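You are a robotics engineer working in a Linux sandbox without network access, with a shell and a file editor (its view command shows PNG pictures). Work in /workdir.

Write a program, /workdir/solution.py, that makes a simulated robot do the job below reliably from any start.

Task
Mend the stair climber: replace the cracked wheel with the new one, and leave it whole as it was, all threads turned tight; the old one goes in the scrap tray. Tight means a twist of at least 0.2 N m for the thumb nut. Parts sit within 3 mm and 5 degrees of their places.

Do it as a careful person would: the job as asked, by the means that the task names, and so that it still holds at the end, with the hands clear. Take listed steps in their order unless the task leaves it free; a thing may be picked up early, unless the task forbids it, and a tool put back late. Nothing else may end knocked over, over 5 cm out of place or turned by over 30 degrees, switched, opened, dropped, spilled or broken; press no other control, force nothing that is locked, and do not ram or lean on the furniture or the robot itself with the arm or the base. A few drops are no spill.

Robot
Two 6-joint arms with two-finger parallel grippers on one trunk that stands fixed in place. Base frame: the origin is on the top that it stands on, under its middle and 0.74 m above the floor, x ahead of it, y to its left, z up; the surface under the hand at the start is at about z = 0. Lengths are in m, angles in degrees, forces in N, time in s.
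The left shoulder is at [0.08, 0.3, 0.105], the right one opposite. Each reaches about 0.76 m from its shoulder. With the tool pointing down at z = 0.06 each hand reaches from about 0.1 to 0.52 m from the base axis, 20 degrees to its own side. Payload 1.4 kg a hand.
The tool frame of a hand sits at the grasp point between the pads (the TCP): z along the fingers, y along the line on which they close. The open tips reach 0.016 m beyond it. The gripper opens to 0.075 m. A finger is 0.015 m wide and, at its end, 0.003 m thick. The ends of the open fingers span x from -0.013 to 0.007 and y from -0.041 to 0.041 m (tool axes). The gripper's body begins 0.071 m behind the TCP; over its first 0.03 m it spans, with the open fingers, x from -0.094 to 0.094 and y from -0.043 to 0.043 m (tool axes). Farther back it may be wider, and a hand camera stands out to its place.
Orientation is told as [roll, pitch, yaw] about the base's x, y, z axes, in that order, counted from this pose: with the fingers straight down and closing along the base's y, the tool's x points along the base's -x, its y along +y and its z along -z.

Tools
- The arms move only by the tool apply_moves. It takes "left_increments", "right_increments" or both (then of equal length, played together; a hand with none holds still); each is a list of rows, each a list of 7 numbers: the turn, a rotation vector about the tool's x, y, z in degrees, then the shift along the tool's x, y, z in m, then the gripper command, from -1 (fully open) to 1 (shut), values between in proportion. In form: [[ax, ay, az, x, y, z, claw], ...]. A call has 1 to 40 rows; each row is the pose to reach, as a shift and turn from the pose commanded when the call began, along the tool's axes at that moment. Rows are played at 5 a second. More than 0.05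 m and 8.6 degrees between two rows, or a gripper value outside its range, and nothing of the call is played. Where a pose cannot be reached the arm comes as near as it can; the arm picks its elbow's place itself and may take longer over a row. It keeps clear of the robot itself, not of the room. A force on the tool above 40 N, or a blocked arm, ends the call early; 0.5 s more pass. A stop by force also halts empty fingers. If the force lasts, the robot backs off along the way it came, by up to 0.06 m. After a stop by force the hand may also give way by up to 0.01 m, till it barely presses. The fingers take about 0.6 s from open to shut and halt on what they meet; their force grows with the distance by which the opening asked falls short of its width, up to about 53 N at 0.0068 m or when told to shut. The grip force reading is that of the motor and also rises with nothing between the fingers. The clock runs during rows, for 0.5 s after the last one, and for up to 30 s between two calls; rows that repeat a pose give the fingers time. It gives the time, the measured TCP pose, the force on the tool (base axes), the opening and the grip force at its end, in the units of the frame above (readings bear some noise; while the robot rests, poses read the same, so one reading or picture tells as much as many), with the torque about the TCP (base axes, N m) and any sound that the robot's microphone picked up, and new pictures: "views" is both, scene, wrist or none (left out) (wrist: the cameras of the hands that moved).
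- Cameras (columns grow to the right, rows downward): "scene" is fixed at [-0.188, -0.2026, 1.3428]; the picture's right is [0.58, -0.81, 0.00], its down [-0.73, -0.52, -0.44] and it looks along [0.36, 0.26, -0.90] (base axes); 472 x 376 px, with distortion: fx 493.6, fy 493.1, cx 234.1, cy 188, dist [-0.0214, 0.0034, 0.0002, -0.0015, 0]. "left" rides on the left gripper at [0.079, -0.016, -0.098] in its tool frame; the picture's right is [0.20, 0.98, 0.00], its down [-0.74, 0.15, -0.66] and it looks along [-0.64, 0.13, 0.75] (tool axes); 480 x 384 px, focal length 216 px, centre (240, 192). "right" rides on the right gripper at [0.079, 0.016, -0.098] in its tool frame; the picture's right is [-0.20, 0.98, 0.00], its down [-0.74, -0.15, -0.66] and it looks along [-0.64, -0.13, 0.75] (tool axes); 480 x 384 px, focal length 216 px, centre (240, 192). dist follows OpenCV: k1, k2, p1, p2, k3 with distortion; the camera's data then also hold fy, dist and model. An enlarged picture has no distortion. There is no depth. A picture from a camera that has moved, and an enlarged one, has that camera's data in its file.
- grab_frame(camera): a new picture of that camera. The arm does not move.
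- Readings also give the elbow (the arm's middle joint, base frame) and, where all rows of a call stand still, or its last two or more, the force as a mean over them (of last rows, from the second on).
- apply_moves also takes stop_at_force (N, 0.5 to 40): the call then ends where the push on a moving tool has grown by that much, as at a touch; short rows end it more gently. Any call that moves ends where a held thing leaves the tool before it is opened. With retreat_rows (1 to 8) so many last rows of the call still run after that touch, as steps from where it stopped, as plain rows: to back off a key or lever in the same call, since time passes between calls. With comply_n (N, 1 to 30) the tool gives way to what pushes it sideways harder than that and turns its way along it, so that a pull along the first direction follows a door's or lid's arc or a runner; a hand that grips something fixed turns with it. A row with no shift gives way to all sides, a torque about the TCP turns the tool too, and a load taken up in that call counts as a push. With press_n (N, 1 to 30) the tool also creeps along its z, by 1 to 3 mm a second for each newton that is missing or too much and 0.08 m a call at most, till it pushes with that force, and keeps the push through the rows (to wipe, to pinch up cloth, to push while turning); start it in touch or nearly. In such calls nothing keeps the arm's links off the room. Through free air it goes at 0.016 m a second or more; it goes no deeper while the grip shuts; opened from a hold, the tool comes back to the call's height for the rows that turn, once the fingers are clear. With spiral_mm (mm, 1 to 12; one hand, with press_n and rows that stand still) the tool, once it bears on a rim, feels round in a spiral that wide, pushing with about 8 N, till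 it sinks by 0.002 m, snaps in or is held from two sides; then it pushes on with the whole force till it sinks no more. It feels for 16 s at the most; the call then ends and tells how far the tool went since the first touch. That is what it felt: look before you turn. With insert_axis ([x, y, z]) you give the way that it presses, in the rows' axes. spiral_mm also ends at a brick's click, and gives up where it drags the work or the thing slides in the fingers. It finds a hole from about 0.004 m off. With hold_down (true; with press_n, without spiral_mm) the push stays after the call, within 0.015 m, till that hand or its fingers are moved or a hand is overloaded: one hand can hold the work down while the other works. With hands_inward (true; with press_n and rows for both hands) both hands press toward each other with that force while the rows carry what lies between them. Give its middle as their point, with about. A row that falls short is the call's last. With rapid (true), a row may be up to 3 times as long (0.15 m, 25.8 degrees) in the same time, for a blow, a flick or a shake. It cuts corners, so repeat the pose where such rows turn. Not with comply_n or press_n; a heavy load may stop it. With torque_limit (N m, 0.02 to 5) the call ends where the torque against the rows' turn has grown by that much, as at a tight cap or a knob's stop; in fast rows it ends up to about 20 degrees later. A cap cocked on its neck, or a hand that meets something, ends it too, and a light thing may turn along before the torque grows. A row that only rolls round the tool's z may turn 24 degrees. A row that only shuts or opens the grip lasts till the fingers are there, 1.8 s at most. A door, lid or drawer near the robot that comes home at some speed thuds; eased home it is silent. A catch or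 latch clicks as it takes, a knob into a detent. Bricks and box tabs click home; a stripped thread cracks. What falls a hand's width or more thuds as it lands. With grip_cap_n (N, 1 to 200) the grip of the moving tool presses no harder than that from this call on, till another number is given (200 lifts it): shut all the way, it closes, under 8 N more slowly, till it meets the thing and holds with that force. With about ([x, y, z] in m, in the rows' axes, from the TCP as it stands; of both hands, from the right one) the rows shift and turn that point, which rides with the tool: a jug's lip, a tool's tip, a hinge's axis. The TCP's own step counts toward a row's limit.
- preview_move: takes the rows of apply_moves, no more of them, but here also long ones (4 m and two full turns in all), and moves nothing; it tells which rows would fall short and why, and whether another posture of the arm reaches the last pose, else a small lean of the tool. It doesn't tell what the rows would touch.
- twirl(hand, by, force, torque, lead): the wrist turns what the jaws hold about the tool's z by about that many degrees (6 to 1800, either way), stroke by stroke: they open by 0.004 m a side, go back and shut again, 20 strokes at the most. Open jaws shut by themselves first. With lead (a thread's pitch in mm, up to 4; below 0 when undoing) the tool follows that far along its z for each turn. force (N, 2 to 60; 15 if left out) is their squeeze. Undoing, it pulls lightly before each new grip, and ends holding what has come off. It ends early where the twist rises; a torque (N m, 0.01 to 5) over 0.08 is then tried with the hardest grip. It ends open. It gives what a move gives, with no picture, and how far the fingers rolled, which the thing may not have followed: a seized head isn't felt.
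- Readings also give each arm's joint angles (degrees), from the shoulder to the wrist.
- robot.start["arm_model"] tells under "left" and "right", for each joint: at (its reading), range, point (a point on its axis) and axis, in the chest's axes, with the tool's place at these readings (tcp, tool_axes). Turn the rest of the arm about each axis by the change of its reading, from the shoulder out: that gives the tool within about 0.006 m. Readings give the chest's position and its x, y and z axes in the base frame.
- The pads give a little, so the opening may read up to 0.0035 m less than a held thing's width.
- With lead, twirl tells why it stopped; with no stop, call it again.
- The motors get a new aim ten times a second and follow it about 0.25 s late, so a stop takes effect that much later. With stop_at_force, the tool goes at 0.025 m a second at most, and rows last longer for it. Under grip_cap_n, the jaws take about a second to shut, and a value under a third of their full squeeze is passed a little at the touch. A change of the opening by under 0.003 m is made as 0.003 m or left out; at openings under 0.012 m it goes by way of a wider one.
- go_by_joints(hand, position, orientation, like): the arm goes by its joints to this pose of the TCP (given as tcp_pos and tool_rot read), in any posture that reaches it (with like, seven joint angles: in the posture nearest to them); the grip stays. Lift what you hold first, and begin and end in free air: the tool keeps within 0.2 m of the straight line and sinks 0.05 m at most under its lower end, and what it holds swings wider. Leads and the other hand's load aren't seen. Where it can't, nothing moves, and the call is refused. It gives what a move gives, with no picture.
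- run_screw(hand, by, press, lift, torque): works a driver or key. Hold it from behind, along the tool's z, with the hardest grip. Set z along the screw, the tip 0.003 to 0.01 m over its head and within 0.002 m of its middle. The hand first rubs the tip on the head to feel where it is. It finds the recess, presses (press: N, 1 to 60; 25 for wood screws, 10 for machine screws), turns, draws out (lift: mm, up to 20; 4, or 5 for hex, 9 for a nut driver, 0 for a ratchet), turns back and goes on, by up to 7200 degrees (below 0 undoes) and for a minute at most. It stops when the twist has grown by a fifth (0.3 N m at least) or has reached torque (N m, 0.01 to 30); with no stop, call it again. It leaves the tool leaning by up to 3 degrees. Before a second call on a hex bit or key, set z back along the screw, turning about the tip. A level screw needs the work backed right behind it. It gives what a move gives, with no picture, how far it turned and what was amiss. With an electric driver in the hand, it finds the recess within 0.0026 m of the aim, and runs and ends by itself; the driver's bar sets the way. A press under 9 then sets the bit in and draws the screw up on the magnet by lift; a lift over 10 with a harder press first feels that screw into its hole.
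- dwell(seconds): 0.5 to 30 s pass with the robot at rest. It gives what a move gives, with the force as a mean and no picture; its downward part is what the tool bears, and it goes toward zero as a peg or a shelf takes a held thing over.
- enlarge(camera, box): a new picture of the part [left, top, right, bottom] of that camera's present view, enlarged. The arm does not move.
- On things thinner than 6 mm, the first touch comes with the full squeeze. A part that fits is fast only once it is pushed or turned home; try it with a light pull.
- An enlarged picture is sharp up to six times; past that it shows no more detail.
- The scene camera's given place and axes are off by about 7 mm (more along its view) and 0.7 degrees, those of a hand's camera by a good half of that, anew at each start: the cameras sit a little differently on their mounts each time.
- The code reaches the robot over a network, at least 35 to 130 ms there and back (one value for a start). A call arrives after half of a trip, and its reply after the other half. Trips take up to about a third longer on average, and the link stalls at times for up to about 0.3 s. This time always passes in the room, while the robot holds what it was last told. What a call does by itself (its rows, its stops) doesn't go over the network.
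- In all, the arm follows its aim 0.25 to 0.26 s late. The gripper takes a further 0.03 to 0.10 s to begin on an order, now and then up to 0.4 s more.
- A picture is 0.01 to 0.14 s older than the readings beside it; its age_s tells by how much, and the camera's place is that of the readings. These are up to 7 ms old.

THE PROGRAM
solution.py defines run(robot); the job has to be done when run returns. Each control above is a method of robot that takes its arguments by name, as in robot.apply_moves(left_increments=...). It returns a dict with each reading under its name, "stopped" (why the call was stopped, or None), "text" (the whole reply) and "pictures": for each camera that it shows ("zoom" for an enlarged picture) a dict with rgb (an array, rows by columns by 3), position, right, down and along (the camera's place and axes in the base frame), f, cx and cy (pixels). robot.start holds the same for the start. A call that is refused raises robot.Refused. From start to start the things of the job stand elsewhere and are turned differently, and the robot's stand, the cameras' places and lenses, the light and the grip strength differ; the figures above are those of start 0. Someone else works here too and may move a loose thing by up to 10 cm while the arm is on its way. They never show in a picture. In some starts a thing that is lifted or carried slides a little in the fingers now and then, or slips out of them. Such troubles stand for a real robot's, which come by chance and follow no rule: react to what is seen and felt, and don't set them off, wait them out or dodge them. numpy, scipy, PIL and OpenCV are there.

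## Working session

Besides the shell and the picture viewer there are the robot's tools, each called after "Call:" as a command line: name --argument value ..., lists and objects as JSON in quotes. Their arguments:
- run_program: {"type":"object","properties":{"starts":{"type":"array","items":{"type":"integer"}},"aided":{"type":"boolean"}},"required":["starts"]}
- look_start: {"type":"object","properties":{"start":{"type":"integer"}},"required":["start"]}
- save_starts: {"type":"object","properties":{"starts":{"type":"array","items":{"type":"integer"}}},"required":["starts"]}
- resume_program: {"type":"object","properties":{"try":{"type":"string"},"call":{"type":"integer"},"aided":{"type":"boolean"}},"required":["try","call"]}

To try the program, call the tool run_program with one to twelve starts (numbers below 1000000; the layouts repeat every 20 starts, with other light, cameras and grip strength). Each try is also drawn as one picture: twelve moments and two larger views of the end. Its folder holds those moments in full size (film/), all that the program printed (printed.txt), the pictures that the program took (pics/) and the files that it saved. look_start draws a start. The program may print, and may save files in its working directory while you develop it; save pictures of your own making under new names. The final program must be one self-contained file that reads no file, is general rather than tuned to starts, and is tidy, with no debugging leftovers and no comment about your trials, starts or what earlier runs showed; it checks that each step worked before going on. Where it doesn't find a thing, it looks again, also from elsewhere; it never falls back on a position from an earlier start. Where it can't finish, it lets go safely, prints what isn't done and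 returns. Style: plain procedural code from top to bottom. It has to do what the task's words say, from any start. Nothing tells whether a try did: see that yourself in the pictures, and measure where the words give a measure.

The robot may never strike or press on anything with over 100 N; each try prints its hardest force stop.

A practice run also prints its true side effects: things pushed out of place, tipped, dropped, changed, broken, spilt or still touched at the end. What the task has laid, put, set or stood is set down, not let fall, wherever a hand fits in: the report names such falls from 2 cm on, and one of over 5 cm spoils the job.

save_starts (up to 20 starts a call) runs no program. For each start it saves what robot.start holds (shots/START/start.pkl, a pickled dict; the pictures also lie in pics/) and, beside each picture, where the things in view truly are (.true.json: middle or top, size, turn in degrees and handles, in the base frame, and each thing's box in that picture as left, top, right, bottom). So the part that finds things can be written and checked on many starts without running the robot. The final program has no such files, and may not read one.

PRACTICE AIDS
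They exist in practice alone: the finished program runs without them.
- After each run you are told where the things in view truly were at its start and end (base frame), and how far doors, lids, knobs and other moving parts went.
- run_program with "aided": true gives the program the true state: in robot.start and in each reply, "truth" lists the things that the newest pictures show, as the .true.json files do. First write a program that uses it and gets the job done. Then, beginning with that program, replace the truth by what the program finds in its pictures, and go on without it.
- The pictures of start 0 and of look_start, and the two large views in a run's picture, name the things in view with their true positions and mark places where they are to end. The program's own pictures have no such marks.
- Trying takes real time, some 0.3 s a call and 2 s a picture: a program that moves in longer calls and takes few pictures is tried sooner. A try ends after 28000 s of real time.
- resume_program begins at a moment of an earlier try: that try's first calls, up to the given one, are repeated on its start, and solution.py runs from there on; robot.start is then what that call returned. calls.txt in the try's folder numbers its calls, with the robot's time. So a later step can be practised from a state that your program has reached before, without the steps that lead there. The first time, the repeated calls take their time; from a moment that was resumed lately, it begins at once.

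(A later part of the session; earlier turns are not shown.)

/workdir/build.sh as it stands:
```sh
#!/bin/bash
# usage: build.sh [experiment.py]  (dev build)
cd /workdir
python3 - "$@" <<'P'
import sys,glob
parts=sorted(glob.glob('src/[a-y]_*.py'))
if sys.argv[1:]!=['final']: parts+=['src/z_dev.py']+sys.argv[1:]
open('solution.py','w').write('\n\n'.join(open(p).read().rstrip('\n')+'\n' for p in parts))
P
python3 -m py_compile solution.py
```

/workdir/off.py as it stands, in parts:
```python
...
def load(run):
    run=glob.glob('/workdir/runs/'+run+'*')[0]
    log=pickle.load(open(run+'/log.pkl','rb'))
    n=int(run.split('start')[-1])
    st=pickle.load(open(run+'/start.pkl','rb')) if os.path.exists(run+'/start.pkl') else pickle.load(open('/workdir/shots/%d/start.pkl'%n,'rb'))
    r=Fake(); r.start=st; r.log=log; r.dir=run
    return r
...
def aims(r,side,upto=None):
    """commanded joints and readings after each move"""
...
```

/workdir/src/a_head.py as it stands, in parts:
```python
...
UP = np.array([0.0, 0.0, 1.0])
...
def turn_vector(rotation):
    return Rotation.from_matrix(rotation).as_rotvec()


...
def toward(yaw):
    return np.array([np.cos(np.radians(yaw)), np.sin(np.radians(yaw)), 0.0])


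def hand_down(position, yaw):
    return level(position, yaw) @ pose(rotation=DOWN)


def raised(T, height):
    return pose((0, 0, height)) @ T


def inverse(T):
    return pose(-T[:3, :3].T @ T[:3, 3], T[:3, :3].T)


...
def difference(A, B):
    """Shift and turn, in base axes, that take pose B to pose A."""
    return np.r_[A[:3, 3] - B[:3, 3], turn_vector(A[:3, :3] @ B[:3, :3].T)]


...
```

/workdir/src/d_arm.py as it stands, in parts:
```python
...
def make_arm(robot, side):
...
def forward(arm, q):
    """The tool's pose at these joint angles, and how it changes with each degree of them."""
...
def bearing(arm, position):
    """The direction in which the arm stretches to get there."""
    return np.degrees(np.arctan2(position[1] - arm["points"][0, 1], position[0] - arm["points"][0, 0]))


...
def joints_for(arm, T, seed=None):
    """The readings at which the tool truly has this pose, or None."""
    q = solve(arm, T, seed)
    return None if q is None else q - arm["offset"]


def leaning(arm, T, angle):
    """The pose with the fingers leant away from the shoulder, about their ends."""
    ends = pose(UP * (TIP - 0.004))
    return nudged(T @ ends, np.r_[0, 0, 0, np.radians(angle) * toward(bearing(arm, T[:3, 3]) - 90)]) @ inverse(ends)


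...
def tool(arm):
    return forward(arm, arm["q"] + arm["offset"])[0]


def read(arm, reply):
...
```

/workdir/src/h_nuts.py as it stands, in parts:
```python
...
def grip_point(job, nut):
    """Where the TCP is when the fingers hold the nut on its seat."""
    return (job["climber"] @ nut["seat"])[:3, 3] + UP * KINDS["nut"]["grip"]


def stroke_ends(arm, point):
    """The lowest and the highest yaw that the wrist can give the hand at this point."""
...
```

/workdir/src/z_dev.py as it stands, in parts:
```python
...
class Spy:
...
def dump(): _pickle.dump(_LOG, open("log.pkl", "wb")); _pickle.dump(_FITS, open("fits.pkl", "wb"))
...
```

View /workdir/tmp/m.png

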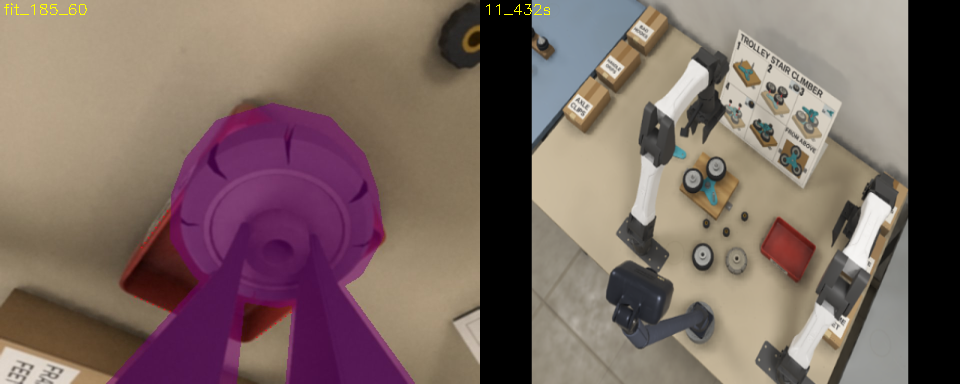

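```bash
cd /workdir && grep -n "" runs/020_start13/printed.txt | tail -22 | cut -c1-330; echo; grep -n "" runs/020_start11/printed.txt | awk -F'[][ ]' '$2>=288 && $2<=312' | cut -c1-300
```

```text
122:[89 t344] >> set_down 
123:[90 t344]       fit 1.00 [ 0.07 -0.04 -0.09] [ 0.11 -0.15  0.08]
124:[90 t344]   see_grasp  True g [-0.33 -0.01 20.65] tilt [ 0.05 -0.32] | tcp [154.42 150.23  70.1 ] yaw -57.3 lean 0.2 w 24.7 F [1.2, 0.2, 1.3] Mz 0.04 
125:[91 t347]   travel   | tcp [154.18 151.08  35.74] yaw -57.9 lean 0.3 w 24.7 F [0.6, -1.6, 0.7] Mz -0.01 TRUE [('thumb nut', (0.141, 0.152, 0.023), -88.0, 0)]
126:[92 t350]   lower  4.88 | tcp [153.79 152.36  20.53] yaw -57.9 lean 0.3 w 24.7 F [-0.1, 0.1, 10.9] Mz 0.05 TRUE [('thumb nut', (0.141, 0.153, 0.008), -88.0, 0)]
127:[94 t353]   let_go   | tcp [153.9  152.77  20.93] yaw -57.9 lean 0.3 w 42.6 F [-0.7, 1.0, -0.3] Mz 0.01 
128:[95 t353]       fit 0.97 [-0.02  0.1   0.18] [-0.07 -0.3   0.11]
129:[95 t353]   see nut True | tcp [153.9  152.77  20.93] yaw -57.9 lean 0.3 w 42.6 F [-0.7, 1.0, -0.3] Mz 0.01 
130:[96 t355] CHECKPOINT 96 call 96
131:[96 t355] >> undo nut
132:[97 t360]   travel   | tcp [256.01 -22.3  118.22] yaw -156.1 lean 0.9 w 42.6 F [1.3, -2.1, 0.9] Mz 0.07 
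133:[98 t361]       fit 0.94 [ 0.22  1.18 -0.93] [ 0.03 -0.13 -0.05]
134:[98 t361]   align  True off [-0.02  0.74 -1.18 -1.97  1.2   0.01] | tcp [256.1  -23.4  119.15] yaw -156.0 lean 0.9 w 42.6 F [1.3, -2.1, 0.9] Mz 0.07 
135:[98 t361]   see nut True | tcp [256.1  -23.4  119.15] yaw -156.0 lean 0.9 w 42.6 F [1.3, -2.1, 0.9] Mz 0.07 
136:[100 t364]       fit 0.93 [ 1.06  0.34 -0.26] [0.05 0.12 0.38]
137:[100 t364]   align  True off [ 0.26  0.5  -0.9  -2.1   1.29 -0.09] | tcp [256.32 -23.78  92.67] yaw -157.0 lean 0.5 w 42.6 F [-0.3, -0.9, 2.2] Mz 0.03 
138:[100 t364]   see nut True | tcp [256.32 -23.78  92.67] yaw -157.0 lean 0.5 w 42.6 F [-0.3, -0.9, 2.2] Mz 0.03 
139:Stopped: a place is out of the arm's reach
140:[100 t364] >> stand_down 
141:[101 t365] >> retire 
142:The left hand couldn't be taken away: a place is out of the arm's reach
143:Not done: the cracked wheel isn't in the tray; the new wheel isn't on; not all nuts are tight

392:[288 t863]   swing   | tcp [ 389.01 -135.5    92.55] yaw 142.7 lean 0.2 w 42.5 F [3.0, 2.6, 0.2] Mz -0.02 TRUE [('thumb nut', (0.389, -0.14, 0.079), -171.0, 0)]
393:[289 t864]       fit 0.77 [0.09 0.35 0.05] [ 0.04 -0.02 -0.03]
394:[289 t864]   align  True off [ 0.21  0.03  0.12  0.7  -0.51 -0.18] | tcp [ 388.95 -135.76   92.47] yaw 142.7 lean 0.3 w 42.5 F [3.0, 2.6, 0.2] Mz -0.02 
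395:[290 t864]       fit 0.92 [0.1  0.09 0.08] [-0.    0.01  0.  ]
396:[290 t864]   nut_height nut 0.08 | tcp [ 388.95 -135.76   92.47] yaw 142.7 lean 0.3 w 42.5 F [3.0, 2.6, 0.2] Mz -0.02 
398:[291 t883]   swing  stopped in row 29 (right hand): the torque grew by the amount asked; the commanded pose is now the measured one | tcp [ 382.69 -137.9    91.55] yaw -17.6 lean 1.0 w 24.4 F [-1.7, -0.9, 0.7] Mz -0.19 TRUE [('thumb nut', (0.389, -0.14, 0.078), 28.0, 0)]
399:[292 t886]   swing   | tcp [ 382.97 -138.37   91.48] yaw -21.3 lean 0.2 w 24.4 F [2.8, 2.0, 2.6] Mz 0.4 TRUE [('thumb nut', (0.389, -0.14, 0.078), 25.0, 0)]
400:[293 t890]   swing   | tcp [ 382.87 -138.15   91.49] yaw -24.8 lean 0.1 w 24.4 F [3.6, 0.8, 2.1] Mz 0.51 TRUE [('thumb nut', (0.389, -0.14, 0.078), 21.0, 0)]
401:[293 t890]   wring  True | tcp [ 382.87 -138.15   91.49] yaw -24.8 lean 0.1 w 24.4 F [3.6, 0.8, 2.1] Mz 0.51 
402:[296 t895]       fit 0.74 [-4.79 -4.72 -0.03] [-0.09  0.1   0.71]
403:[296 t895]   align  True off [ 0.41  1.2  -1.66  1.18 -0.56  0.73] | tcp [ 386.86 -134.33   91.43] yaw -24.6 lean 0.1 w 42.5 F [-2.2, -1.3, -2.5] Mz -0.01 
404:[297 t895]       fit 0.92 [0.19 0.23 0.02] [-0.01  0.01 -0.  ]
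405:[297 t895]   nut_height nut 0.02 | tcp [ 386.86 -134.33   91.43] yaw -24.6 lean 0.1 w 42.5 F [-2.2, -1.3, -2.5] Mz -0.01 
406:[298 t897]   tighten nut True | tcp [ 386.37 -135.31  117.32] yaw -23.9 lean 0.1 w 42.5 F [-4.6, -1.1, -2.3] Mz -0.06 
407:[298 t897] CHECKPOINT 298 call 298
408:[298 t897] >> take nut
409:[299 t901]   travel   | tcp [ 286.3  -302.73   42.25] yaw 1.6 lean 0.4 w 42.5 F [-1.2, 0.3, 0.7] Mz 0.0 
410:[300 t902]       fit 0.98 [6.08 5.21 1.8 ] [-0.25  0.02 -0.13]
411:[300 t902]   see nut True | tcp [ 286.3  -302.73   42.25] yaw 1.6 lean 0.4 w 42.5 F [-1.2, 0.3, 0.7] Mz 0.0 
412:[302 t905]       fit 0.31 [-1.21 16.74  1.46] [-1.12 -0.54  2.61]
413:[302 t905]   see nut False | tcp [ 289.15 -293.24   20.9 ] yaw 1.7 lean 1.0 w 42.5 F [0.0, -0.3, 1.0] Mz 0.04 TRUE [('thumb nut', (0.284, -0.283, 0.013), 178.0, 90)]
414:[302 t905]   straddle nut False | tcp [ 289.15 -293.24   20.9 ] yaw 1.7 lean 1.0 w 42.5 F [0.0, -0.3, 1.0] Mz 0.04 
415:[303 t907]   travel   | tcp [ 288.73 -297.15   42.33] yaw 1.7 lean 0.1 w 42.5 F [0.2, 0.7, 1.2] Mz -0.05 
416:[304 t908]       fit 0.36 [-0.89 13.97  0.72] [-0.96 -0.46 13.03]
417:[304 t908]   see nut False | tcp [ 288.73 -297.15   42.33] yaw 1.7 lean 0.1 w 42.5 F [0.2, 0.7, 1.2] Mz -0.05 
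418:[304 t908] >> search nut
419:[307 t914]   travel   | tcp [ 209.79 -479.05   41.8 ] yaw -48.6 lean 0.4 w 42.5 F [-0.2, 0.7, 0.3] Mz 0.0 
420:[308 t915]       fit 0.00 [0. 0. 0.] [0. 0. 0.]
421:[308 t915]   see nut False | tcp [ 209.79 -479.05   41.8 ] yaw -48.6 lean 0.4 w 42.5 F [-0.2, 0.7, 0.3] Mz 0.0 
423:[310 t921]   travel   | tcp [ 152.38 -400.72   71.29] yaw -15.7 lean 0.4 w 42.5 F [1.0, -1.4, 1.5] Mz -0.06 
424:[311 t921]       fit 0.00 [0. 0. 0.] [0. 0. 0.]
425:[311 t921]   see nut False | tcp [ 152.38 -400.72   71.29] yaw -15.7 lean 0.4 w 42.5 F [1.0, -1.4, 1.5] Mz -0.06 
427:[311 t921] >> stand_down 
428:[312 t922] >> retire 
```

```bash
cd /workdir && cat > t.py <<'E'
from off import *
r=load('020_start13')
n,st=pickle.load(open(r.dir+'/ck_96.pkl','rb')); job,arm=st['job'],st['arm']
nut=job['nuts'][2]; p=grip_point(job,nut); print(p, bearing(arm,p), stroke_ends(arm,p))
for n in (97,99): print(r.log[n-1][2]['left_joint angles'], [l for l in r.log[n-1][2]['text'].split('\n') if 'allow' in l])
read(arm,r.log[98][2]); arm['offset']=np.array([ 0.26,0.5,-0.9,-2.1,1.29,-0.09])
for a in range(-120,121,20): print(a, joints_for(arm,hand_down(p+UP*0.02,bearing(arm,p)+a)))
T=tool(arm)
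print(joints_for(arm,T), joints_for(arm,raised(T,0.02)))
for ang in (0,3,6,9): print(joints_for(arm,leaning(arm,raised(T,0.002),ang)))
E
python3 t.py
```

```text
[ 0.26 -0.02  0.09] -58.33502725116554 [np.float64(-156.33502725116554), np.float64(57.66497274883446)]
[65.4, 21.4, 0.0, 80.5, 79.6, 88.7, -90.6] ["left joints allow a turn about the tool's z of: [20.0, -220.0]"]
[65.2, 22.1, 0.0, 85.7, 74.3, 88.7, -91.5] ["left joints allow a turn about the tool's z of: [20.0, -220.0]"]
-120 [ 64.19  18.46  86.48  77.56  88.71 246.2 ]
-100 [ 64.75  21.91  81.77  78.83  88.71 266.76]
-80 [ 64.49  25.56  76.54  80.4   88.71 -73.5 ]
-60 [ 63.52  29.03  71.38  82.09  88.71 -54.47]
-40 [ 62.01  31.92  66.93  83.65  88.71 -35.98]
-20 [ 60.13  33.86  63.87  84.78  88.71 -17.86]
0 [58.07 34.54 62.77 85.19 88.71  0.09]
20 [56.02 33.86 63.87 84.78 88.71 18.03]
40 [54.14 31.92 66.92 83.65 88.71 36.15]
60 [52.63 29.03 71.37 82.09 88.71 54.64]
80 [51.66 25.57 76.53 80.4  88.71 73.67]
100 [51.39 21.91 81.76 78.83 88.71 93.4 ]
120 [ 51.96  18.47  86.48  77.56  88.71 113.97]
[ 65.15  22.02  85.78  74.24  88.65 268.5 ] [ 65.15  21.91  81.39  78.74  88.65 268.5 ]
[ 65.15  21.99  85.36  74.69  88.65 268.5 ]
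[ 65.32  19.03  89.61  70.42  89.01 268.65]
[ 65.5   16.17  93.74  66.17  89.38 268.8 ]
[ 65.68  13.39  97.77  61.94  89.78 268.93]
```

```bash
cd /workdir && cat > exp/e7.py <<'E'
def run(robot):
    robot = Spy(robot)
    arm = make_arm(robot, "right")
    T0 = forward(arm, arm["q"])[0]
    first = True
    for z in (0.0475, 0.02, 0.1):
        for b in (25, -20, 70):
            for r in (0.08, 0.1, 0.12, 0.14, 0.16, 0.18):
                p = np.r_[arm["points"][0, :2], z] + r * toward(b)
                rows = []
                for a in range(-105, 106, 15):
                    D = inverse(T0) @ hand_down(p, b + a)
                    rows.append(np.r_[np.degrees(turn_vector(D[:3, :3])), D[:3, 3], -1].round(5).tolist())
                try:
                    rep = robot._r.preview_move(right_increments=rows)
                except robot.Refused as e:
                    print("refused", e); continue
                if first: print({k: v for k, v in rep.items()}); first = False
                print(z, b, r, rep["text"][:420].replace("\n", " | "))
    dump()
E
./build.sh exp/e7.py
```

```text
(no output)
```

Call:
run_program --starts '[1]'

```text
start 1: the program ran to its end; ended at 4 s after 54 calls; force stops 0; side effects: none; picture: runs/021_start1/film.png
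truly, at the start (base frame, m): wheel middle [0.197, -0.24, 0.02], turned -98.0 degrees; wheel middle [0.339, -0.09, 0.045], turned -90.0 degrees; wheel middle [0.258, -0.043, 0.045], turned -90.0 degrees; star plate middle [0.298, -0.09, 0.08], turned -90.0 degrees; thumb nut middle [0.339, -0.09, 0.078], turned -90.0 degrees; thumb nut middle [0.258, -0.043, 0.078], turned -90.0 degrees; thumb nut middle [0.258, -0.137, 0.078], turned -90.0 degrees; cracked wheel middle [0.258, -0.137, 0.045], turned -90.0 degrees; scrap tray top [0.28, -0.425, 0.004], turned -90.0 degrees; stock carton middle [0.425, 0.475, 0.025], turned -91.0 degrees; scrap tray middle [0.28, -0.425, 0.018], turned -90.0 degrees; stock carton middle [0.235, 0.475, 0.025], turned -89.0 degrees; stock carton middle [0.615, 0.475, 0.025], turned -89.0 degrees; leaflet middle [0.57, -0.043, 0.133], turned -96.0 degrees; stock carton middle [0.425, -0.655, 0.025], turned -89.0 degrees; stock carton middle [0.235, -0.655, 0.025], turned -91.0 degrees
truly, at the end (base frame, m): wheel middle [0.197, -0.24, 0.02], turned -98.0 degrees; wheel middle [0.339, -0.09, 0.045], turned -90.0 degrees; wheel middle [0.258, -0.043, 0.045], turned -90.0 degrees; star plate middle [0.298, -0.09, 0.08], turned -90.0 degrees; thumb nut middle [0.339, -0.09, 0.078], turned -90.0 degrees; thumb nut middle [0.258, -0.043, 0.078], turned -90.0 degrees; thumb nut middle [0.258, -0.137, 0.078], turned -90.0 degrees; cracked wheel middle [0.258, -0.137, 0.045], turned -90.0 degrees; scrap tray top [0.28, -0.425, 0.004], turned -90.0 degrees; stock carton middle [0.425, 0.475, 0.025], turned -91.0 degrees; scrap tray middle [0.28, -0.425, 0.018], turned -90.0 degrees; stock carton middle [0.235, 0.475, 0.025], turned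 -89.0 degrees; stock carton middle [0.615, 0.475, 0.025], turned -89.0 degrees; leaflet middle [0.57, -0.043, 0.133], turned -96.0 degrees; stock carton middle [0.425, -0.655, 0.025], turned -89.0 degrees; stock carton middle [0.235, -0.655, 0.025], turned -91.0 degrees
ould fall short: row 1, 2, 3, 4, 5, 6, 7, 8, 9, 10, 11, 12, 13, 14, 15 (row 1: the arm would meet the robot's body; short by 0.058 m and 6.0 degrees; no clear posture reaches the last pose from here)
0.02 70 0.14 right hand would fall short: row 1, 2, 3, 4, 8, 9, 10, 11, 12, 13, 14, 15 (row 1: the arm would meet the robot's body; short by 0.035 m and 4.0 degrees; no clear posture reaches the last pose from here)
0.02 70 0.16 right hand would fall short: row 1, 2, 3, 8, 9, 10, 11, 12, 13, 14, 15 (row 1: the arm would meet the robot's body; short by 0.016 m and 2.0 degrees; no clear posture reaches the last pose from here; it does with the tool turned by [-30.0, 3.0, 0.0] degrees about the base axes)
0.02 70 0.18 every row is in reach
0.1 25 0.08 right hand would fall short: row 1, 2, 3, 4, 5, 6, 7, 8, 9, 10, 11, 12, 13, 14, 15 (row 1: the arm would meet the robot's body; short by 0.036 m and 11.0 degrees; no clear posture reaches the last pose from here)
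0.1 25 0.1 right hand would fall short: row 1, 2, 3, 4, 5, 6, 7, 8, 9, 10, 11, 12, 13, 14, 15 (row 1: the arm would meet the robot's body; short by 0.017 m and 5.0 degrees; no clear posture reaches the last pose from here)
0.1 25 0.12 every row is in reach
0.1 25 0.14 every row is in reach
0.1 25 0.16 every row is in reach
0.1 25 0.18 every row is in reach
0.1 -20 0.08 right hand would fall short: row 1, 2, 3, 4, 5, 6, 7, 8, 9, 10, 11, 12, 13, 14, 15 (row 1: the arm would meet the robot's body; short by 0.037 m and 17.0 degrees; no clear posture reaches the last pose from here)
0.1 -20 0.1 right hand would fall short: row 1, 2, 3, 4, 5, 6, 7, 8, 9, 10, 11, 12, 13, 14, 15 (row 1: the arm would meet the robot's body; short by 0.017 m and 9.0 degrees; no clear posture reaches the last pose from here)
0.1 -20 0.12 every row is in reach
0.1 -20 0.14 every row is in reach
0.1 -20 0.16 every row is in reach
0.1 -20 0.18 every row is in reach
0.1 70 0.08 right hand would fall short: row 1, 2, 3, 4, 5, 6, 7, 8, 9, 10, 11, 12, 13, 14, 15 (row 1: the arm would meet the robot's body; short by 0.067 m and 7.0 degrees; no clear posture reaches the last pose from here)
0.1 70 0.1 right hand would fall short: row 1, 2, 3, 4, 5, 6, 7, 8, 9, 10, 11, 12, 13, 14, 15 (row 1: the arm would meet the robot's body; short by 0.051 m and 6.0 degrees; no clear posture reaches the last pose from here)
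0.1 70 0.12 every row is in reach
0.1 70 0.14 every row is in reach
0.1 70 0.16 every row is in reach
0.1 70 0.18 every row is in reach
```

```bash
cd /workdir && head -1 runs/021_start1/printed.txt | cut -c1-900; sed -e 's/right hand would fall short: row//' -e 's/the arm would meet the robot.s body/body/' -e 's/no clear posture reaches the last pose from here//' runs/021_start1/printed.txt | sed -n 2,37p | cut -c1-130
```

```text
{'stopped': None, 'text': "right hand would fall short: row 1, 2, 3, 4, 5, 6, 7, 8, 9, 10, 11, 12, 13, 14, 15 (row 1: the arm would meet the robot's body; short by 0.054 m and 16.0 degrees; no clear posture reaches the last pose from here)", 'right hand would fall short': "row 1, 2, 3, 4, 5, 6, 7, 8, 9, 10, 11, 12, 13, 14, 15 (row 1: the arm would meet the robot's body; short by 0.054 m and 16.0 degrees; no clear posture reaches the last pose from here)", 'pictures': {}}
0.0475 25 0.08  1, 2, 3, 4, 5, 6, 7, 8, 9, 10, 11, 12, 13, 14, 15 (row 1: body; short by 0.054 m and 16.0 degrees; )
0.0475 25 0.1  1, 2, 3, 4, 5, 6, 7, 8, 9, 10, 11, 12, 13, 14, 15 (row 1: body; short by 0.036 m and 11.0 degrees; )
0.0475 25 0.12  1, 2, 3, 4, 5, 6, 7, 8, 9, 10, 11, 12, 13, 14, 15 (row 1: body; short by 0.016 m and 5.0 degrees; ; it does with t
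0.0475 25 0.14  8, 9, 10, 11, 12, 13, 14, 15 (row 8: body; short by 0.001 m and 8.0 degrees; another posture of the arm reaches th
0.0475 25 0.16 every row is in reach
0.0475 25 0.18 every row is in reach
0.0475 -20 0.08  1, 2, 3, 4, 5, 6, 7, 8, 9, 10, 11, 12, 13, 14, 15 (row 1: body; short by 0.055 m and 25.0 degrees; )
0.0475 -20 0.1  1, 2, 3, 4, 5, 6, 7, 8, 9, 10, 11, 12, 13, 14, 15 (row 1: body; short by 0.035 m and 17.0 degrees; )
0.0475 -20 0.12  1, 2, 3, 4, 5, 6, 7, 8, 9, 10, 11, 12, 13, 14, 15 (row 1: body; short by 0.015 m and 8.0 degrees; ; it does with 
0.0475 -20 0.14  8, 9, 10, 11, 12, 13, 14, 15 (row 8: body; short by 0.0 m and 7.0 degrees; another posture of the arm reaches the
0.0475 -20 0.16 every row is in reach
0.0475 -20 0.18 every row is in reach
0.0475 70 0.08  1, 2, 3, 4, 5, 6, 7, 8, 9, 10, 11, 12, 13, 14, 15 (row 1: body; short by 0.079 m and 8.0 degrees; )
0.0475 70 0.1  1, 2, 3, 4, 5, 6, 7, 8, 9, 10, 11, 12, 13, 14, 15 (row 1: body; short by 0.07 m and 7.0 degrees; )
0.0475 70 0.12  1, 2, 3, 4, 5, 6, 8, 9, 10, 11, 12, 13, 14, 15 (row 1: body; short by 0.054 m and 6.0 degrees; )
0.0475 70 0.14  1, 2, 3, 4, 8, 9, 10, 11, 12, 13, 14, 15 (row 1: body; short by 0.027 m and 3.0 degrees; )
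0.0475 70 0.16 every row is in reach
0.0475 70 0.18 every row is in reach
0.02 25 0.08  1, 2, 3, 4, 5, 6, 7, 8, 9, 10, 11, 12, 13, 14, 15 (row 1: body; short by 0.058 m and 16.0 degrees; )
0.02 25 0.1  1, 2, 3, 4, 5, 6, 7, 8, 9, 10, 11, 12, 13, 14, 15 (row 1: body; short by 0.039 m and 12.0 degrees; ; it does with the
0.02 25 0.12  1, 2, 3, 4, 5, 6, 7, 8, 9, 10, 11, 12, 13, 14, 15 (row 1: body; short by 0.017 m and 5.0 degrees; ; it does with the
0.02 25 0.14  8, 9, 10, 11, 12, 13, 14, 15 (row 8: body; short by 0.0 m and 14.0 degrees; another posture of the arm reaches the l
0.02 25 0.16  8, 9, 10, 11, 12, 13, 14, 15 (row 8: body; short by 0.0 m and 3.0 degrees; another posture of the arm reaches the la
0.02 25 0.18 every row is in reach
0.02 -20 0.08  1, 2, 3, 4, 5, 6, 7, 8, 9, 10, 11, 12, 13, 14, 15 (row 1: body; short by 0.06 m and 26.0 degrees; )
0.02 -20 0.1  1, 2, 3, 4, 5, 6, 7, 8, 9, 10, 11, 12, 13, 14, 15 (row 1: body; short by 0.04 m and 19.0 degrees; ; it does with the
0.02 -20 0.12  1, 2, 3, 4, 5, 6, 7, 8, 9, 10, 11, 12, 13, 14, 15 (row 1: body; short by 0.017 m and 9.0 degrees; ; it does with th
0.02 -20 0.14  8, 9, 10, 11, 12, 13, 14, 15 (row 8: body; short by 0.0 m and 13.0 degrees; another posture of the arm reaches the 
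0.02 -20 0.16  8, 9, 10, 11, 12, 13, 14, 15 (row 8: body; short by 0.0 m and 4.0 degrees; another posture of the arm reaches the l
0.02 -20 0.18 every row is in reach
0.02 70 0.08  1, 2, 3, 4, 5, 6, 7, 8, 9, 10, 11, 12, 13, 14, 15 (row 1: body; short by 0.082 m and 9.0 degrees; )
0.02 70 0.1  1, 2, 3, 4, 5, 6, 7, 8, 9, 10, 11, 12, 13, 14, 15 (row 1: body; short by 0.073 m and 8.0 degrees; )
0.02 70 0.12  1, 2, 3, 4, 5, 6, 7, 8, 9, 10, 11, 12, 13, 14, 15 (row 1: body; short by 0.058 m and 6.0 degrees; )
0.02 70 0.14  1, 2, 3, 4, 8, 9, 10, 11, 12, 13, 14, 15 (row 1: body; short by 0.035 m and 4.0 degrees; )
0.02 70 0.16  1, 2, 3, 8, 9, 10, 11, 12, 13, 14, 15 (row 1: body; short by 0.016 m and 2.0 degrees; ; it does with the tool turned
0.02 70 0.18 every row is in reach
```

```bash
cd /workdir && cat > t.py <<'E'
from off import *
r=load('020_start1')
arm=make_arm(r,'right')
for n,a,q,rep in aims(r,'right'):
    if 180<n<262 and ('reach' in rep['text'] or n%5==0): print(n, difference(forward(arm,a)[0],forward(arm,q)[0])[:3]*1000, 'short' if 'reach' in rep['text'] else '', rep['stopped'])
E
python3 t.py; for s in 0 1 6 8 11 13; do echo $s; grep "see_grasp" runs/020_start$s/printed.txt | sed -e 's/|.*//' | awk '{$1="";$2="";$3="";printf "%s;", $0}' | cut -c1-1500; echo; done
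```

```text
185 [ 0.07  1.58 -1.09]  None
190 [-0.   -2.   -8.95]  None
200 [ 0.25 -1.88 -5.93]  None
205 [ -1.8   -2.16 -11.48]  None
210 [ 2.23 -0.21  9.59]  None
215 [ 0.75 -4.04 -6.69]  None
225 [-2.06  0.26 -8.02]  None
230 [ -2.15  -1.13 -14.22]  None
235 [1.34 1.23 0.83]  None
240 [-2.96 -2.44 -9.27]  None
255 [ 1.2  -2.54  3.51]  None
0
   True g [-1.24 0.12 21.59] tilt [-0.24 -0.24];   True g [-1.34 0.14 21.72] tilt [-0.19 -0.31];   True g [-0.17 0.08 20.56] tilt [-0.59 -0.26];   True g [-0.13 0.17 20.65] tilt [-1.04 -0.53];   True g [-1.45 0. 21.42] tilt [-0.92 0.07];   True g [-1.76 0.04 21.35] tilt [-0.85 0.08];   True g [ 1.16 0.09 26.79] tilt [-0.57 -0.04];   True g [ 1.06 0.12 27.16] tilt [-0.86 0.23];   True g [ 0.04 0.34 49.05] tilt [-0.05 -0.09];   True g [ 0.17 0.36 48.95] tilt [-0.18 -0.2 ];   True g [ 0.17 0.33 48.94] tilt [-0.15 -0.12];

1
   True g [-0.59 0.06 20.74] tilt [-0.41 -0.93];   True g [-0.35 0.05 20.21] tilt [-0.06 -0.67];   True g [-0.23 -0.02 19.95] tilt [ 0.31 -0.26];   True g [-0.25 0.03 19.96] tilt [ 0.37 -0.61];   True g [-0.82 -0.08 19.82] tilt [0.59 0.04];   True g [-0.88 -0.01 19.88] tilt [ 0.75 -0.41];   True g [ 0.69 -0.05 24.85] tilt [ 0.05 -0.25];   True g [ 0.46 -0.09 25.34] tilt [-0.26 -0.51];   True g [-1.33 -0.3 49.33] tilt [0.04 0.06];   True g [-1.34 -0.35 49.37] tilt [0.07 0.15];

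6
   True g [-1.2 -0.02 21.61] tilt [ 0.14 -0.2 ];   True g [-0.97 0.05 21.05] tilt [ 0.68 -0.33];   True g [-0.33 0.05 20.96] tilt [ 0.28 -0.35];   True g [-0.38 0.09 21.01] tilt [ 0.34 -0.54];   True g [-0.46 0.05 20.45] tilt [ 0.48 -0.37];   True g [-0.51 0.07 20.48] tilt [ 0.59 -0.57];   True g [ 1.06 -0.09 25.08] tilt [-0.28 -0.1 ];   True g [ 0.9 -0.1 25.32] tilt [-0.31 -0.17];   True g [-0.18 0. 24.95] tilt [ 0.68 -0.73];   True g [ 0.03 -0.03 24.72] tilt [ 0.6 -0.61];   True g [ 1.28 0.07 49.63] tilt [-0.68 -0.4 ];   True g [ 1.3 0.02 49.6 ] tilt [-0.7 -0.31];

8
   True g [-2.22 0.05 21.44] tilt [-0.19 -0.18];   True g [-2.24 0.13 21.24] tilt [ 0.46 -0.34];   True g [-2.21 0.17 21.21] tilt [ 0.12 -0.35];   True g [-2.18 0.15 21.08] tilt [ 0.44 -0.42];   True g [-1.18 -0.12 19.94] tilt [0.23 0.16];   True g [-1.28 0.03 20.08] tilt [ 0.1 -0.21];   True g [ 0.04 -0.01 23.92] tilt [0.26 0.11];   True g [-0.02 -0.08 24.19] tilt [-0.19 -0.06];   True g [ 0.38 -0.12 48.67] tilt [-0.05 -0.08];   True g [ 0.37 -0.22 48.69] tilt [-0.07 0.1 ];   True g [-1.91 -0.15 48.03] tilt [-0.31 0.02];   True g [-1.96 -0.02 48.1 ] tilt [-0.27 -0.24];   True g [-2.34 -0.09 49.58] tilt [-0.22 -0.05];   True g [ 0.84 0.16 24.73] tilt [-0.06 -0.93];   True g [ 0.79 -0.12 30.38] tilt [-0.09 -0.07];   True g [ 1.21 -0.05 30.17] tilt [-0.79 0.02];   True g [ 1.25 -0.05 30.25] tilt [-1.08 -0.06];   True g [ 1.27 -0.07 30.21] tilt [-1. -0.02];   True g [ 1.27 0.13 21.28] tilt [ 0.58 -0.47];   True g [ 1.17 0.14 21.56] tilt [ 0.17 -0.66];   True g [ 0.36 0.07 20.53] tilt [ 0.3 -0.19];   True g [ 0.33 0.04 20.57] tilt [ 0.3 -0.03];   True g [-1.18 -0.06 20.09] tilt [0.58 0.61];   True g [-1.23 -0.1 20.16] tilt [0.58 0.66];

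11
   True g [-0.59 -0.17 20.66] tilt [-0.15 0.44];   True g [-0.45 0.04 20.27] tilt [ 0.24 -0.1 ];   True g [-0.1 0.08 20.42] tilt [ 0.32 -0.51];   True g [-0.06 0.07 20.38] tilt [ 0.17 -0.41];   True g [ 0.81 0.13 20.6 ] tilt [ 0. -0.6];   True g [ 0.78 0.18 20.61] tilt [ 0.08 -0.93];   True g [ 0.81 -0.04 26.07] tilt [-0.39 0.01];   True g [ 0.64 -0.12 26.3 ] tilt [-0.35 0.01];   True g [-2.18 -0.02 48.92] tilt [-0.15 -0.13];   True g [-2.02 -0.08 48.8 ] tilt [-0.24 0.02];   True g [-1.25 0.05 48.13] tilt [-0.07 -0.09];   True g [-1.33 -0.06 52.09] tilt [ 0.27 -0.03];   True g [-1.4 -0.06 52.21] tilt [ 0.33 -0.09];   True g [ 0.5 0.16 25.75] tilt [ 0.59 -0.87];   True g [ 0.48 0.14 25.72] tilt [ 0.53 -0.73];   True g [ 0.57 0.09 25.63] tilt [ 0.41 -0.49];   True g [-0.3 0.11 20.45] tilt [ 0.87 -0.49];   True g [-0.4 0.02 20.69] tilt [ 0.64 -0.32];

13
   True g [-1.25 -0.06 19.55] tilt [0.55 0.01];   True g [-1.3 -0.04 19.61] tilt [ 0.55 -0.04];   True g [-0.26 -0.04 20.57] tilt [ 0.06 -0.13];   True g [-0.33 -0.01 20.65] tilt [ 0.05 -0.32];
```

```bash
cd /workdir && grep -n "" runs/020_start6/printed.txt | awk -F'[][ ]' '$2>=150 && $2<=185 || /apply_moves\]/' | grep -v " fit " | cut -c1-330 | head -50
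```

```text
199:[150 t525]   settle   | tcp [339.75 -92.62 109.03] yaw 36.3 lean 0.1 w 46.6 F [-0.7, -1.0, 1.0] Mz 0.06 
201:[152 t529]   align  True off [-0.29 -0.26  0.19 -0.89  0.7  -0.17] | tcp [340.53 -91.49  91.08] yaw 36.7 lean 0.3 w 46.6 F [1.4, 1.0, 1.3] Mz -0.04 
202:[152 t529]   see plate True | tcp [340.53 -91.49  91.08] yaw 36.7 lean 0.3 w 46.6 F [1.4, 1.0, 1.3] Mz -0.04 
203:[152 t529]   straddle plate True | tcp [340.53 -91.49  91.08] yaw 36.7 lean 0.3 w 46.6 F [1.4, 1.0, 1.3] Mz -0.04 
204:[153 t530]   close_on plate True | tcp [340.53 -91.59  90.98] yaw 36.7 lean 0.3 w 28.5 F [0.8, 1.5, 0.5] Mz -0.02 
206:[155 t534]   see_grasp  True g [ 1.06 -0.09 25.08] tilt [-0.28 -0.1 ] | tcp [339.9  -92.91 111.96] yaw 36.6 lean 0.1 w 28.5 F [-2.4, -1.2, -2.3] Mz 0.03 TRUE [('star plate', (0.348, -0.09, 0.1), -90.0, 0)]
207:[155 t534] >> park 
208:[156 t540]   travel   | tcp [170.13  19.04  74.94] yaw 70.9 lean 0.4 w 28.5 F [0.0, 0.6, 0.7] Mz -0.01 TRUE [('star plate', (0.174, 0.027, 0.06), -56.0, 1)]
209:[157 t540]   spot_is_bare  True | tcp [170.13  19.04  74.94] yaw 70.9 lean 0.4 w 28.5 F [0.0, 0.6, 0.7] Mz -0.01 
210:[157 t540] >> set_down 
212:[158 t541]   see_grasp  True g [ 0.9  -0.1  25.32] tilt [-0.31 -0.17] | tcp [170.13  19.04  74.94] yaw 70.9 lean 0.4 w 28.5 F [0.0, 0.6, 0.7] Mz -0.01 
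213:   [159 apply_moves] right joints allow a turn about the tool's z of: [120.0, -120.0] | stopped in row 6 (right hand): the held thing left the tool; the commanded pose is now the measured one
214:[159 t544] >> take plate
215:[160 t547]   travel   | tcp [167.81  14.28  51.58] yaw 70.9 lean 0.6 w 46.6 F [0.1, 0.9, 0.4] Mz 0.04 TRUE [('star plate', (0.174, 0.019, 0.014), -65.0, 0)]
217:[161 t548]   see plate True | tcp [167.81  14.28  51.58] yaw 70.9 lean 0.6 w 46.6 F [0.1, 0.9, 0.4] Mz 0.04 
219:[163 t550]   see plate True | tcp [167.32  13.32  27.63] yaw 71.0 lean 0.1 w 46.6 F [0.1, -0.5, 1.2] Mz -0.07 
220:[163 t550]   straddle plate True | tcp [167.32  13.32  27.63] yaw 71.0 lean 0.1 w 46.6 F [0.1, -0.5, 1.2] Mz -0.07 
221:[164 t553]   close_on plate True | tcp [167.32  13.32  27.43] yaw 71.0 lean 0.1 w 28.2 F [-1.1, 1.5, 5.6] Mz -0.1 
223:[166 t557]   see_grasp  True g [-0.18  0.   24.95] tilt [ 0.68 -0.73] | tcp [166.7   11.51  35.07] yaw 71.0 lean 0.7 w 28.2 F [-0.7, -1.2, -2.5] Mz 0.01 TRUE [('star plate', (0.173, 0.018, 0.02), -65.0, 1)]
224:[166 t557] >> park 
225:[167 t561]   travel   | tcp [169.01  17.06  75.2 ] yaw 70.9 lean 1.0 w 28.2 F [-0.1, -4.2, -1.8] Mz 0.04 TRUE [('star plate', (0.176, 0.024, 0.06), -65.0, 1)]
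226:[168 t562]   spot_is_bare  True | tcp [169.01  17.06  75.2 ] yaw 70.9 lean 1.0 w 28.2 F [-0.1, -4.2, -1.8] Mz 0.04 
227:[168 t562] >> set_down 
229:[169 t562]   see_grasp  True g [ 0.03 -0.03 24.72] tilt [ 0.6  -0.61] | tcp [169.01  17.06  75.2 ] yaw 70.9 lean 1.0 w 28.2 F [-0.1, -4.2, -1.8] Mz 0.04 
230:[170 t565]   travel   | tcp [169.44  18.81  40.23] yaw 70.8 lean 0.7 w 28.1 F [-0.5, 0.8, 1.9] Mz -0.02 TRUE [('star plate', (0.176, 0.024, 0.023), -63.0, 1)]
231:[171 t569]   lower  11.22 | tcp [169.55  18.61  30.94] yaw 70.9 lean 0.3 w 28.1 F [0.9, 3.6, 11.0] Mz -0.05 TRUE [('star plate', (0.176, 0.024, 0.014), -63.0, 1)]
232:[173 t572]   let_go   | tcp [169.14  18.11  31.53] yaw 70.9 lean 0.4 w 47.1 F [-0.6, 0.1, 0.9] Mz 0.04 TRUE [('star plate', (0.176, 0.024, 0.014), -63.0, 0)]
234:[174 t573]   see plate True | tcp [169.14  18.11  31.53] yaw 70.9 lean 0.4 w 47.1 F [-0.6, 0.1, 0.9] Mz 0.04 
235:[175 t574] CHECKPOINT 175 call 175
236:[175 t574] >> take cracked wheel
237:[176 t579]   travel   | tcp [ 312.63 -138.13   94.88] yaw 32.8 lean 0.4 w 41.1 F [-0.2, -0.1, 1.6] Mz 0.03 
239:[177 t580]   align  True off [-0.26 -0.6   0.5  -1.12  0.63 -0.24] | tcp [ 312.16 -138.08   95.26] yaw 32.9 lean 0.6 w 41.1 F [-0.2, -0.1, 1.6] Mz 0.03 
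240:[177 t580]   see cracked wheel True | tcp [ 312.16 -138.08   95.26] yaw 32.9 lean 0.6 w 41.1 F [-0.2, -0.1, 1.6] Mz 0.03 
242:[179 t583]   align  True off [ 0.07 -0.62  0.48 -1.08  0.68 -0.22] | tcp [ 312.06 -136.24   74.45] yaw 32.9 lean 0.8 w 41.1 F [-0.4, 0.4, 1.5] Mz 0.04 
243:[179 t583]   see cracked wheel True | tcp [ 312.06 -136.24   74.45] yaw 32.9 lean 0.8 w 41.1 F [-0.4, 0.4, 1.5] Mz 0.04 
244:[179 t583]   straddle cracked wheel True | tcp [ 312.06 -136.24   74.45] yaw 32.9 lean 0.8 w 41.1 F [-0.4, 0.4, 1.5] Mz 0.04 
245:[180 t584]   close_on cracked wheel True | tcp [ 312.46 -137.44   73.36] yaw 32.9 lean 0.4 w 22.9 F [-1.0, -0.5, 3.5] Mz 0.07 
247:[182 t591]   see_grasp  True g [ 1.28  0.07 49.63] tilt [-0.68 -0.4 ] | tcp [ 312.23 -138.63  131.2 ] yaw 32.9 lean 0.2 w 22.8 F [-1.6, -2.0, -2.9] Mz -0.04 TRUE [('cracked wheel', (0.308, -0.137, 0.102), -91.0, 1)]
248:[182 t591] >> scrap 
249:[183 t598]   travel   | tcp [ 349.65 -419.94  127.57] yaw -21.5 lean 0.3 w 22.8 F [1.5, -0.2, 0.1] Mz 0.02 TRUE [('cracked wheel', (0.346, -0.417, 0.099), -145.0, 1)]
251:[184 t598]   see scrap tray True | tcp [ 349.65 -419.94  127.57] yaw -21.5 lean 0.3 w 22.8 F [1.5, -0.2, 0.1] Mz 0.02 
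252:[184 t599] >> set_down 
254:[185 t599]   see_grasp  True g [ 1.3   0.02 49.6 ] tilt [-0.7  -0.31] | tcp [ 349.65 -419.94  127.57] yaw -21.5 lean 0.3 w 22.8 F [1.5, -0.2, 0.1] Mz 0.02 
263:   [193 apply_moves] right hand out of reach, approached as far as the arm can: row 11 (row 11: the arm would meet the robot's body; short by 0.003 m and 0.0 degrees) | right joints allow a turn about the tool's z of: [120.0, 0.0]
277:   [216 apply_moves] right hand out of reach, approached as far as the arm can: row 17 (row 17: the arm would meet the robot's body; short by 0.008 m and 0.0 degrees) | right joints allow a turn about the tool's z of: [120.0, 0.0]
281:   [218 apply_moves] right hand out of reach, approached as far as the arm can: row 3 (row 3: the arm would meet the robot's body; short by 0.006 m and 0.0 degrees) | right joints allow a turn about the tool's z of: [120.0, 0.0]
284:   [222 apply_moves] right hand out of reach, approached as far as the arm can: row 6 (row 6: the arm would meet the robot's body; short by 0.006 m and 0.0 degrees) | right joints allow a turn about the tool's z of: [120.0, 0.0]
285:   [223 apply_moves] right hand out of reach, approached as far as the arm can: row 5 (row 5: the arm would meet the robot's body; short by 0.004 m and 1.0 degrees) | right joints allow a turn about the tool's z of: [120.0, 0.0]
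286:   [224 apply_moves] right hand out of reach, approached as far as the arm can: row 5 (row 5: the arm would meet the robot's body; short by 0.005 m and 1.0 degrees) | right joints allow a turn about the tool's z of: [120.0, 0.0]
288:   [225 apply_moves] right hand out of reach, approached as far as the arm can: row 1 (row 1: the arm would meet the robot's body; short by 0.004 m and 1.0 degrees) | right joints allow a turn about the tool's z of: [120.0, 0.0]
```

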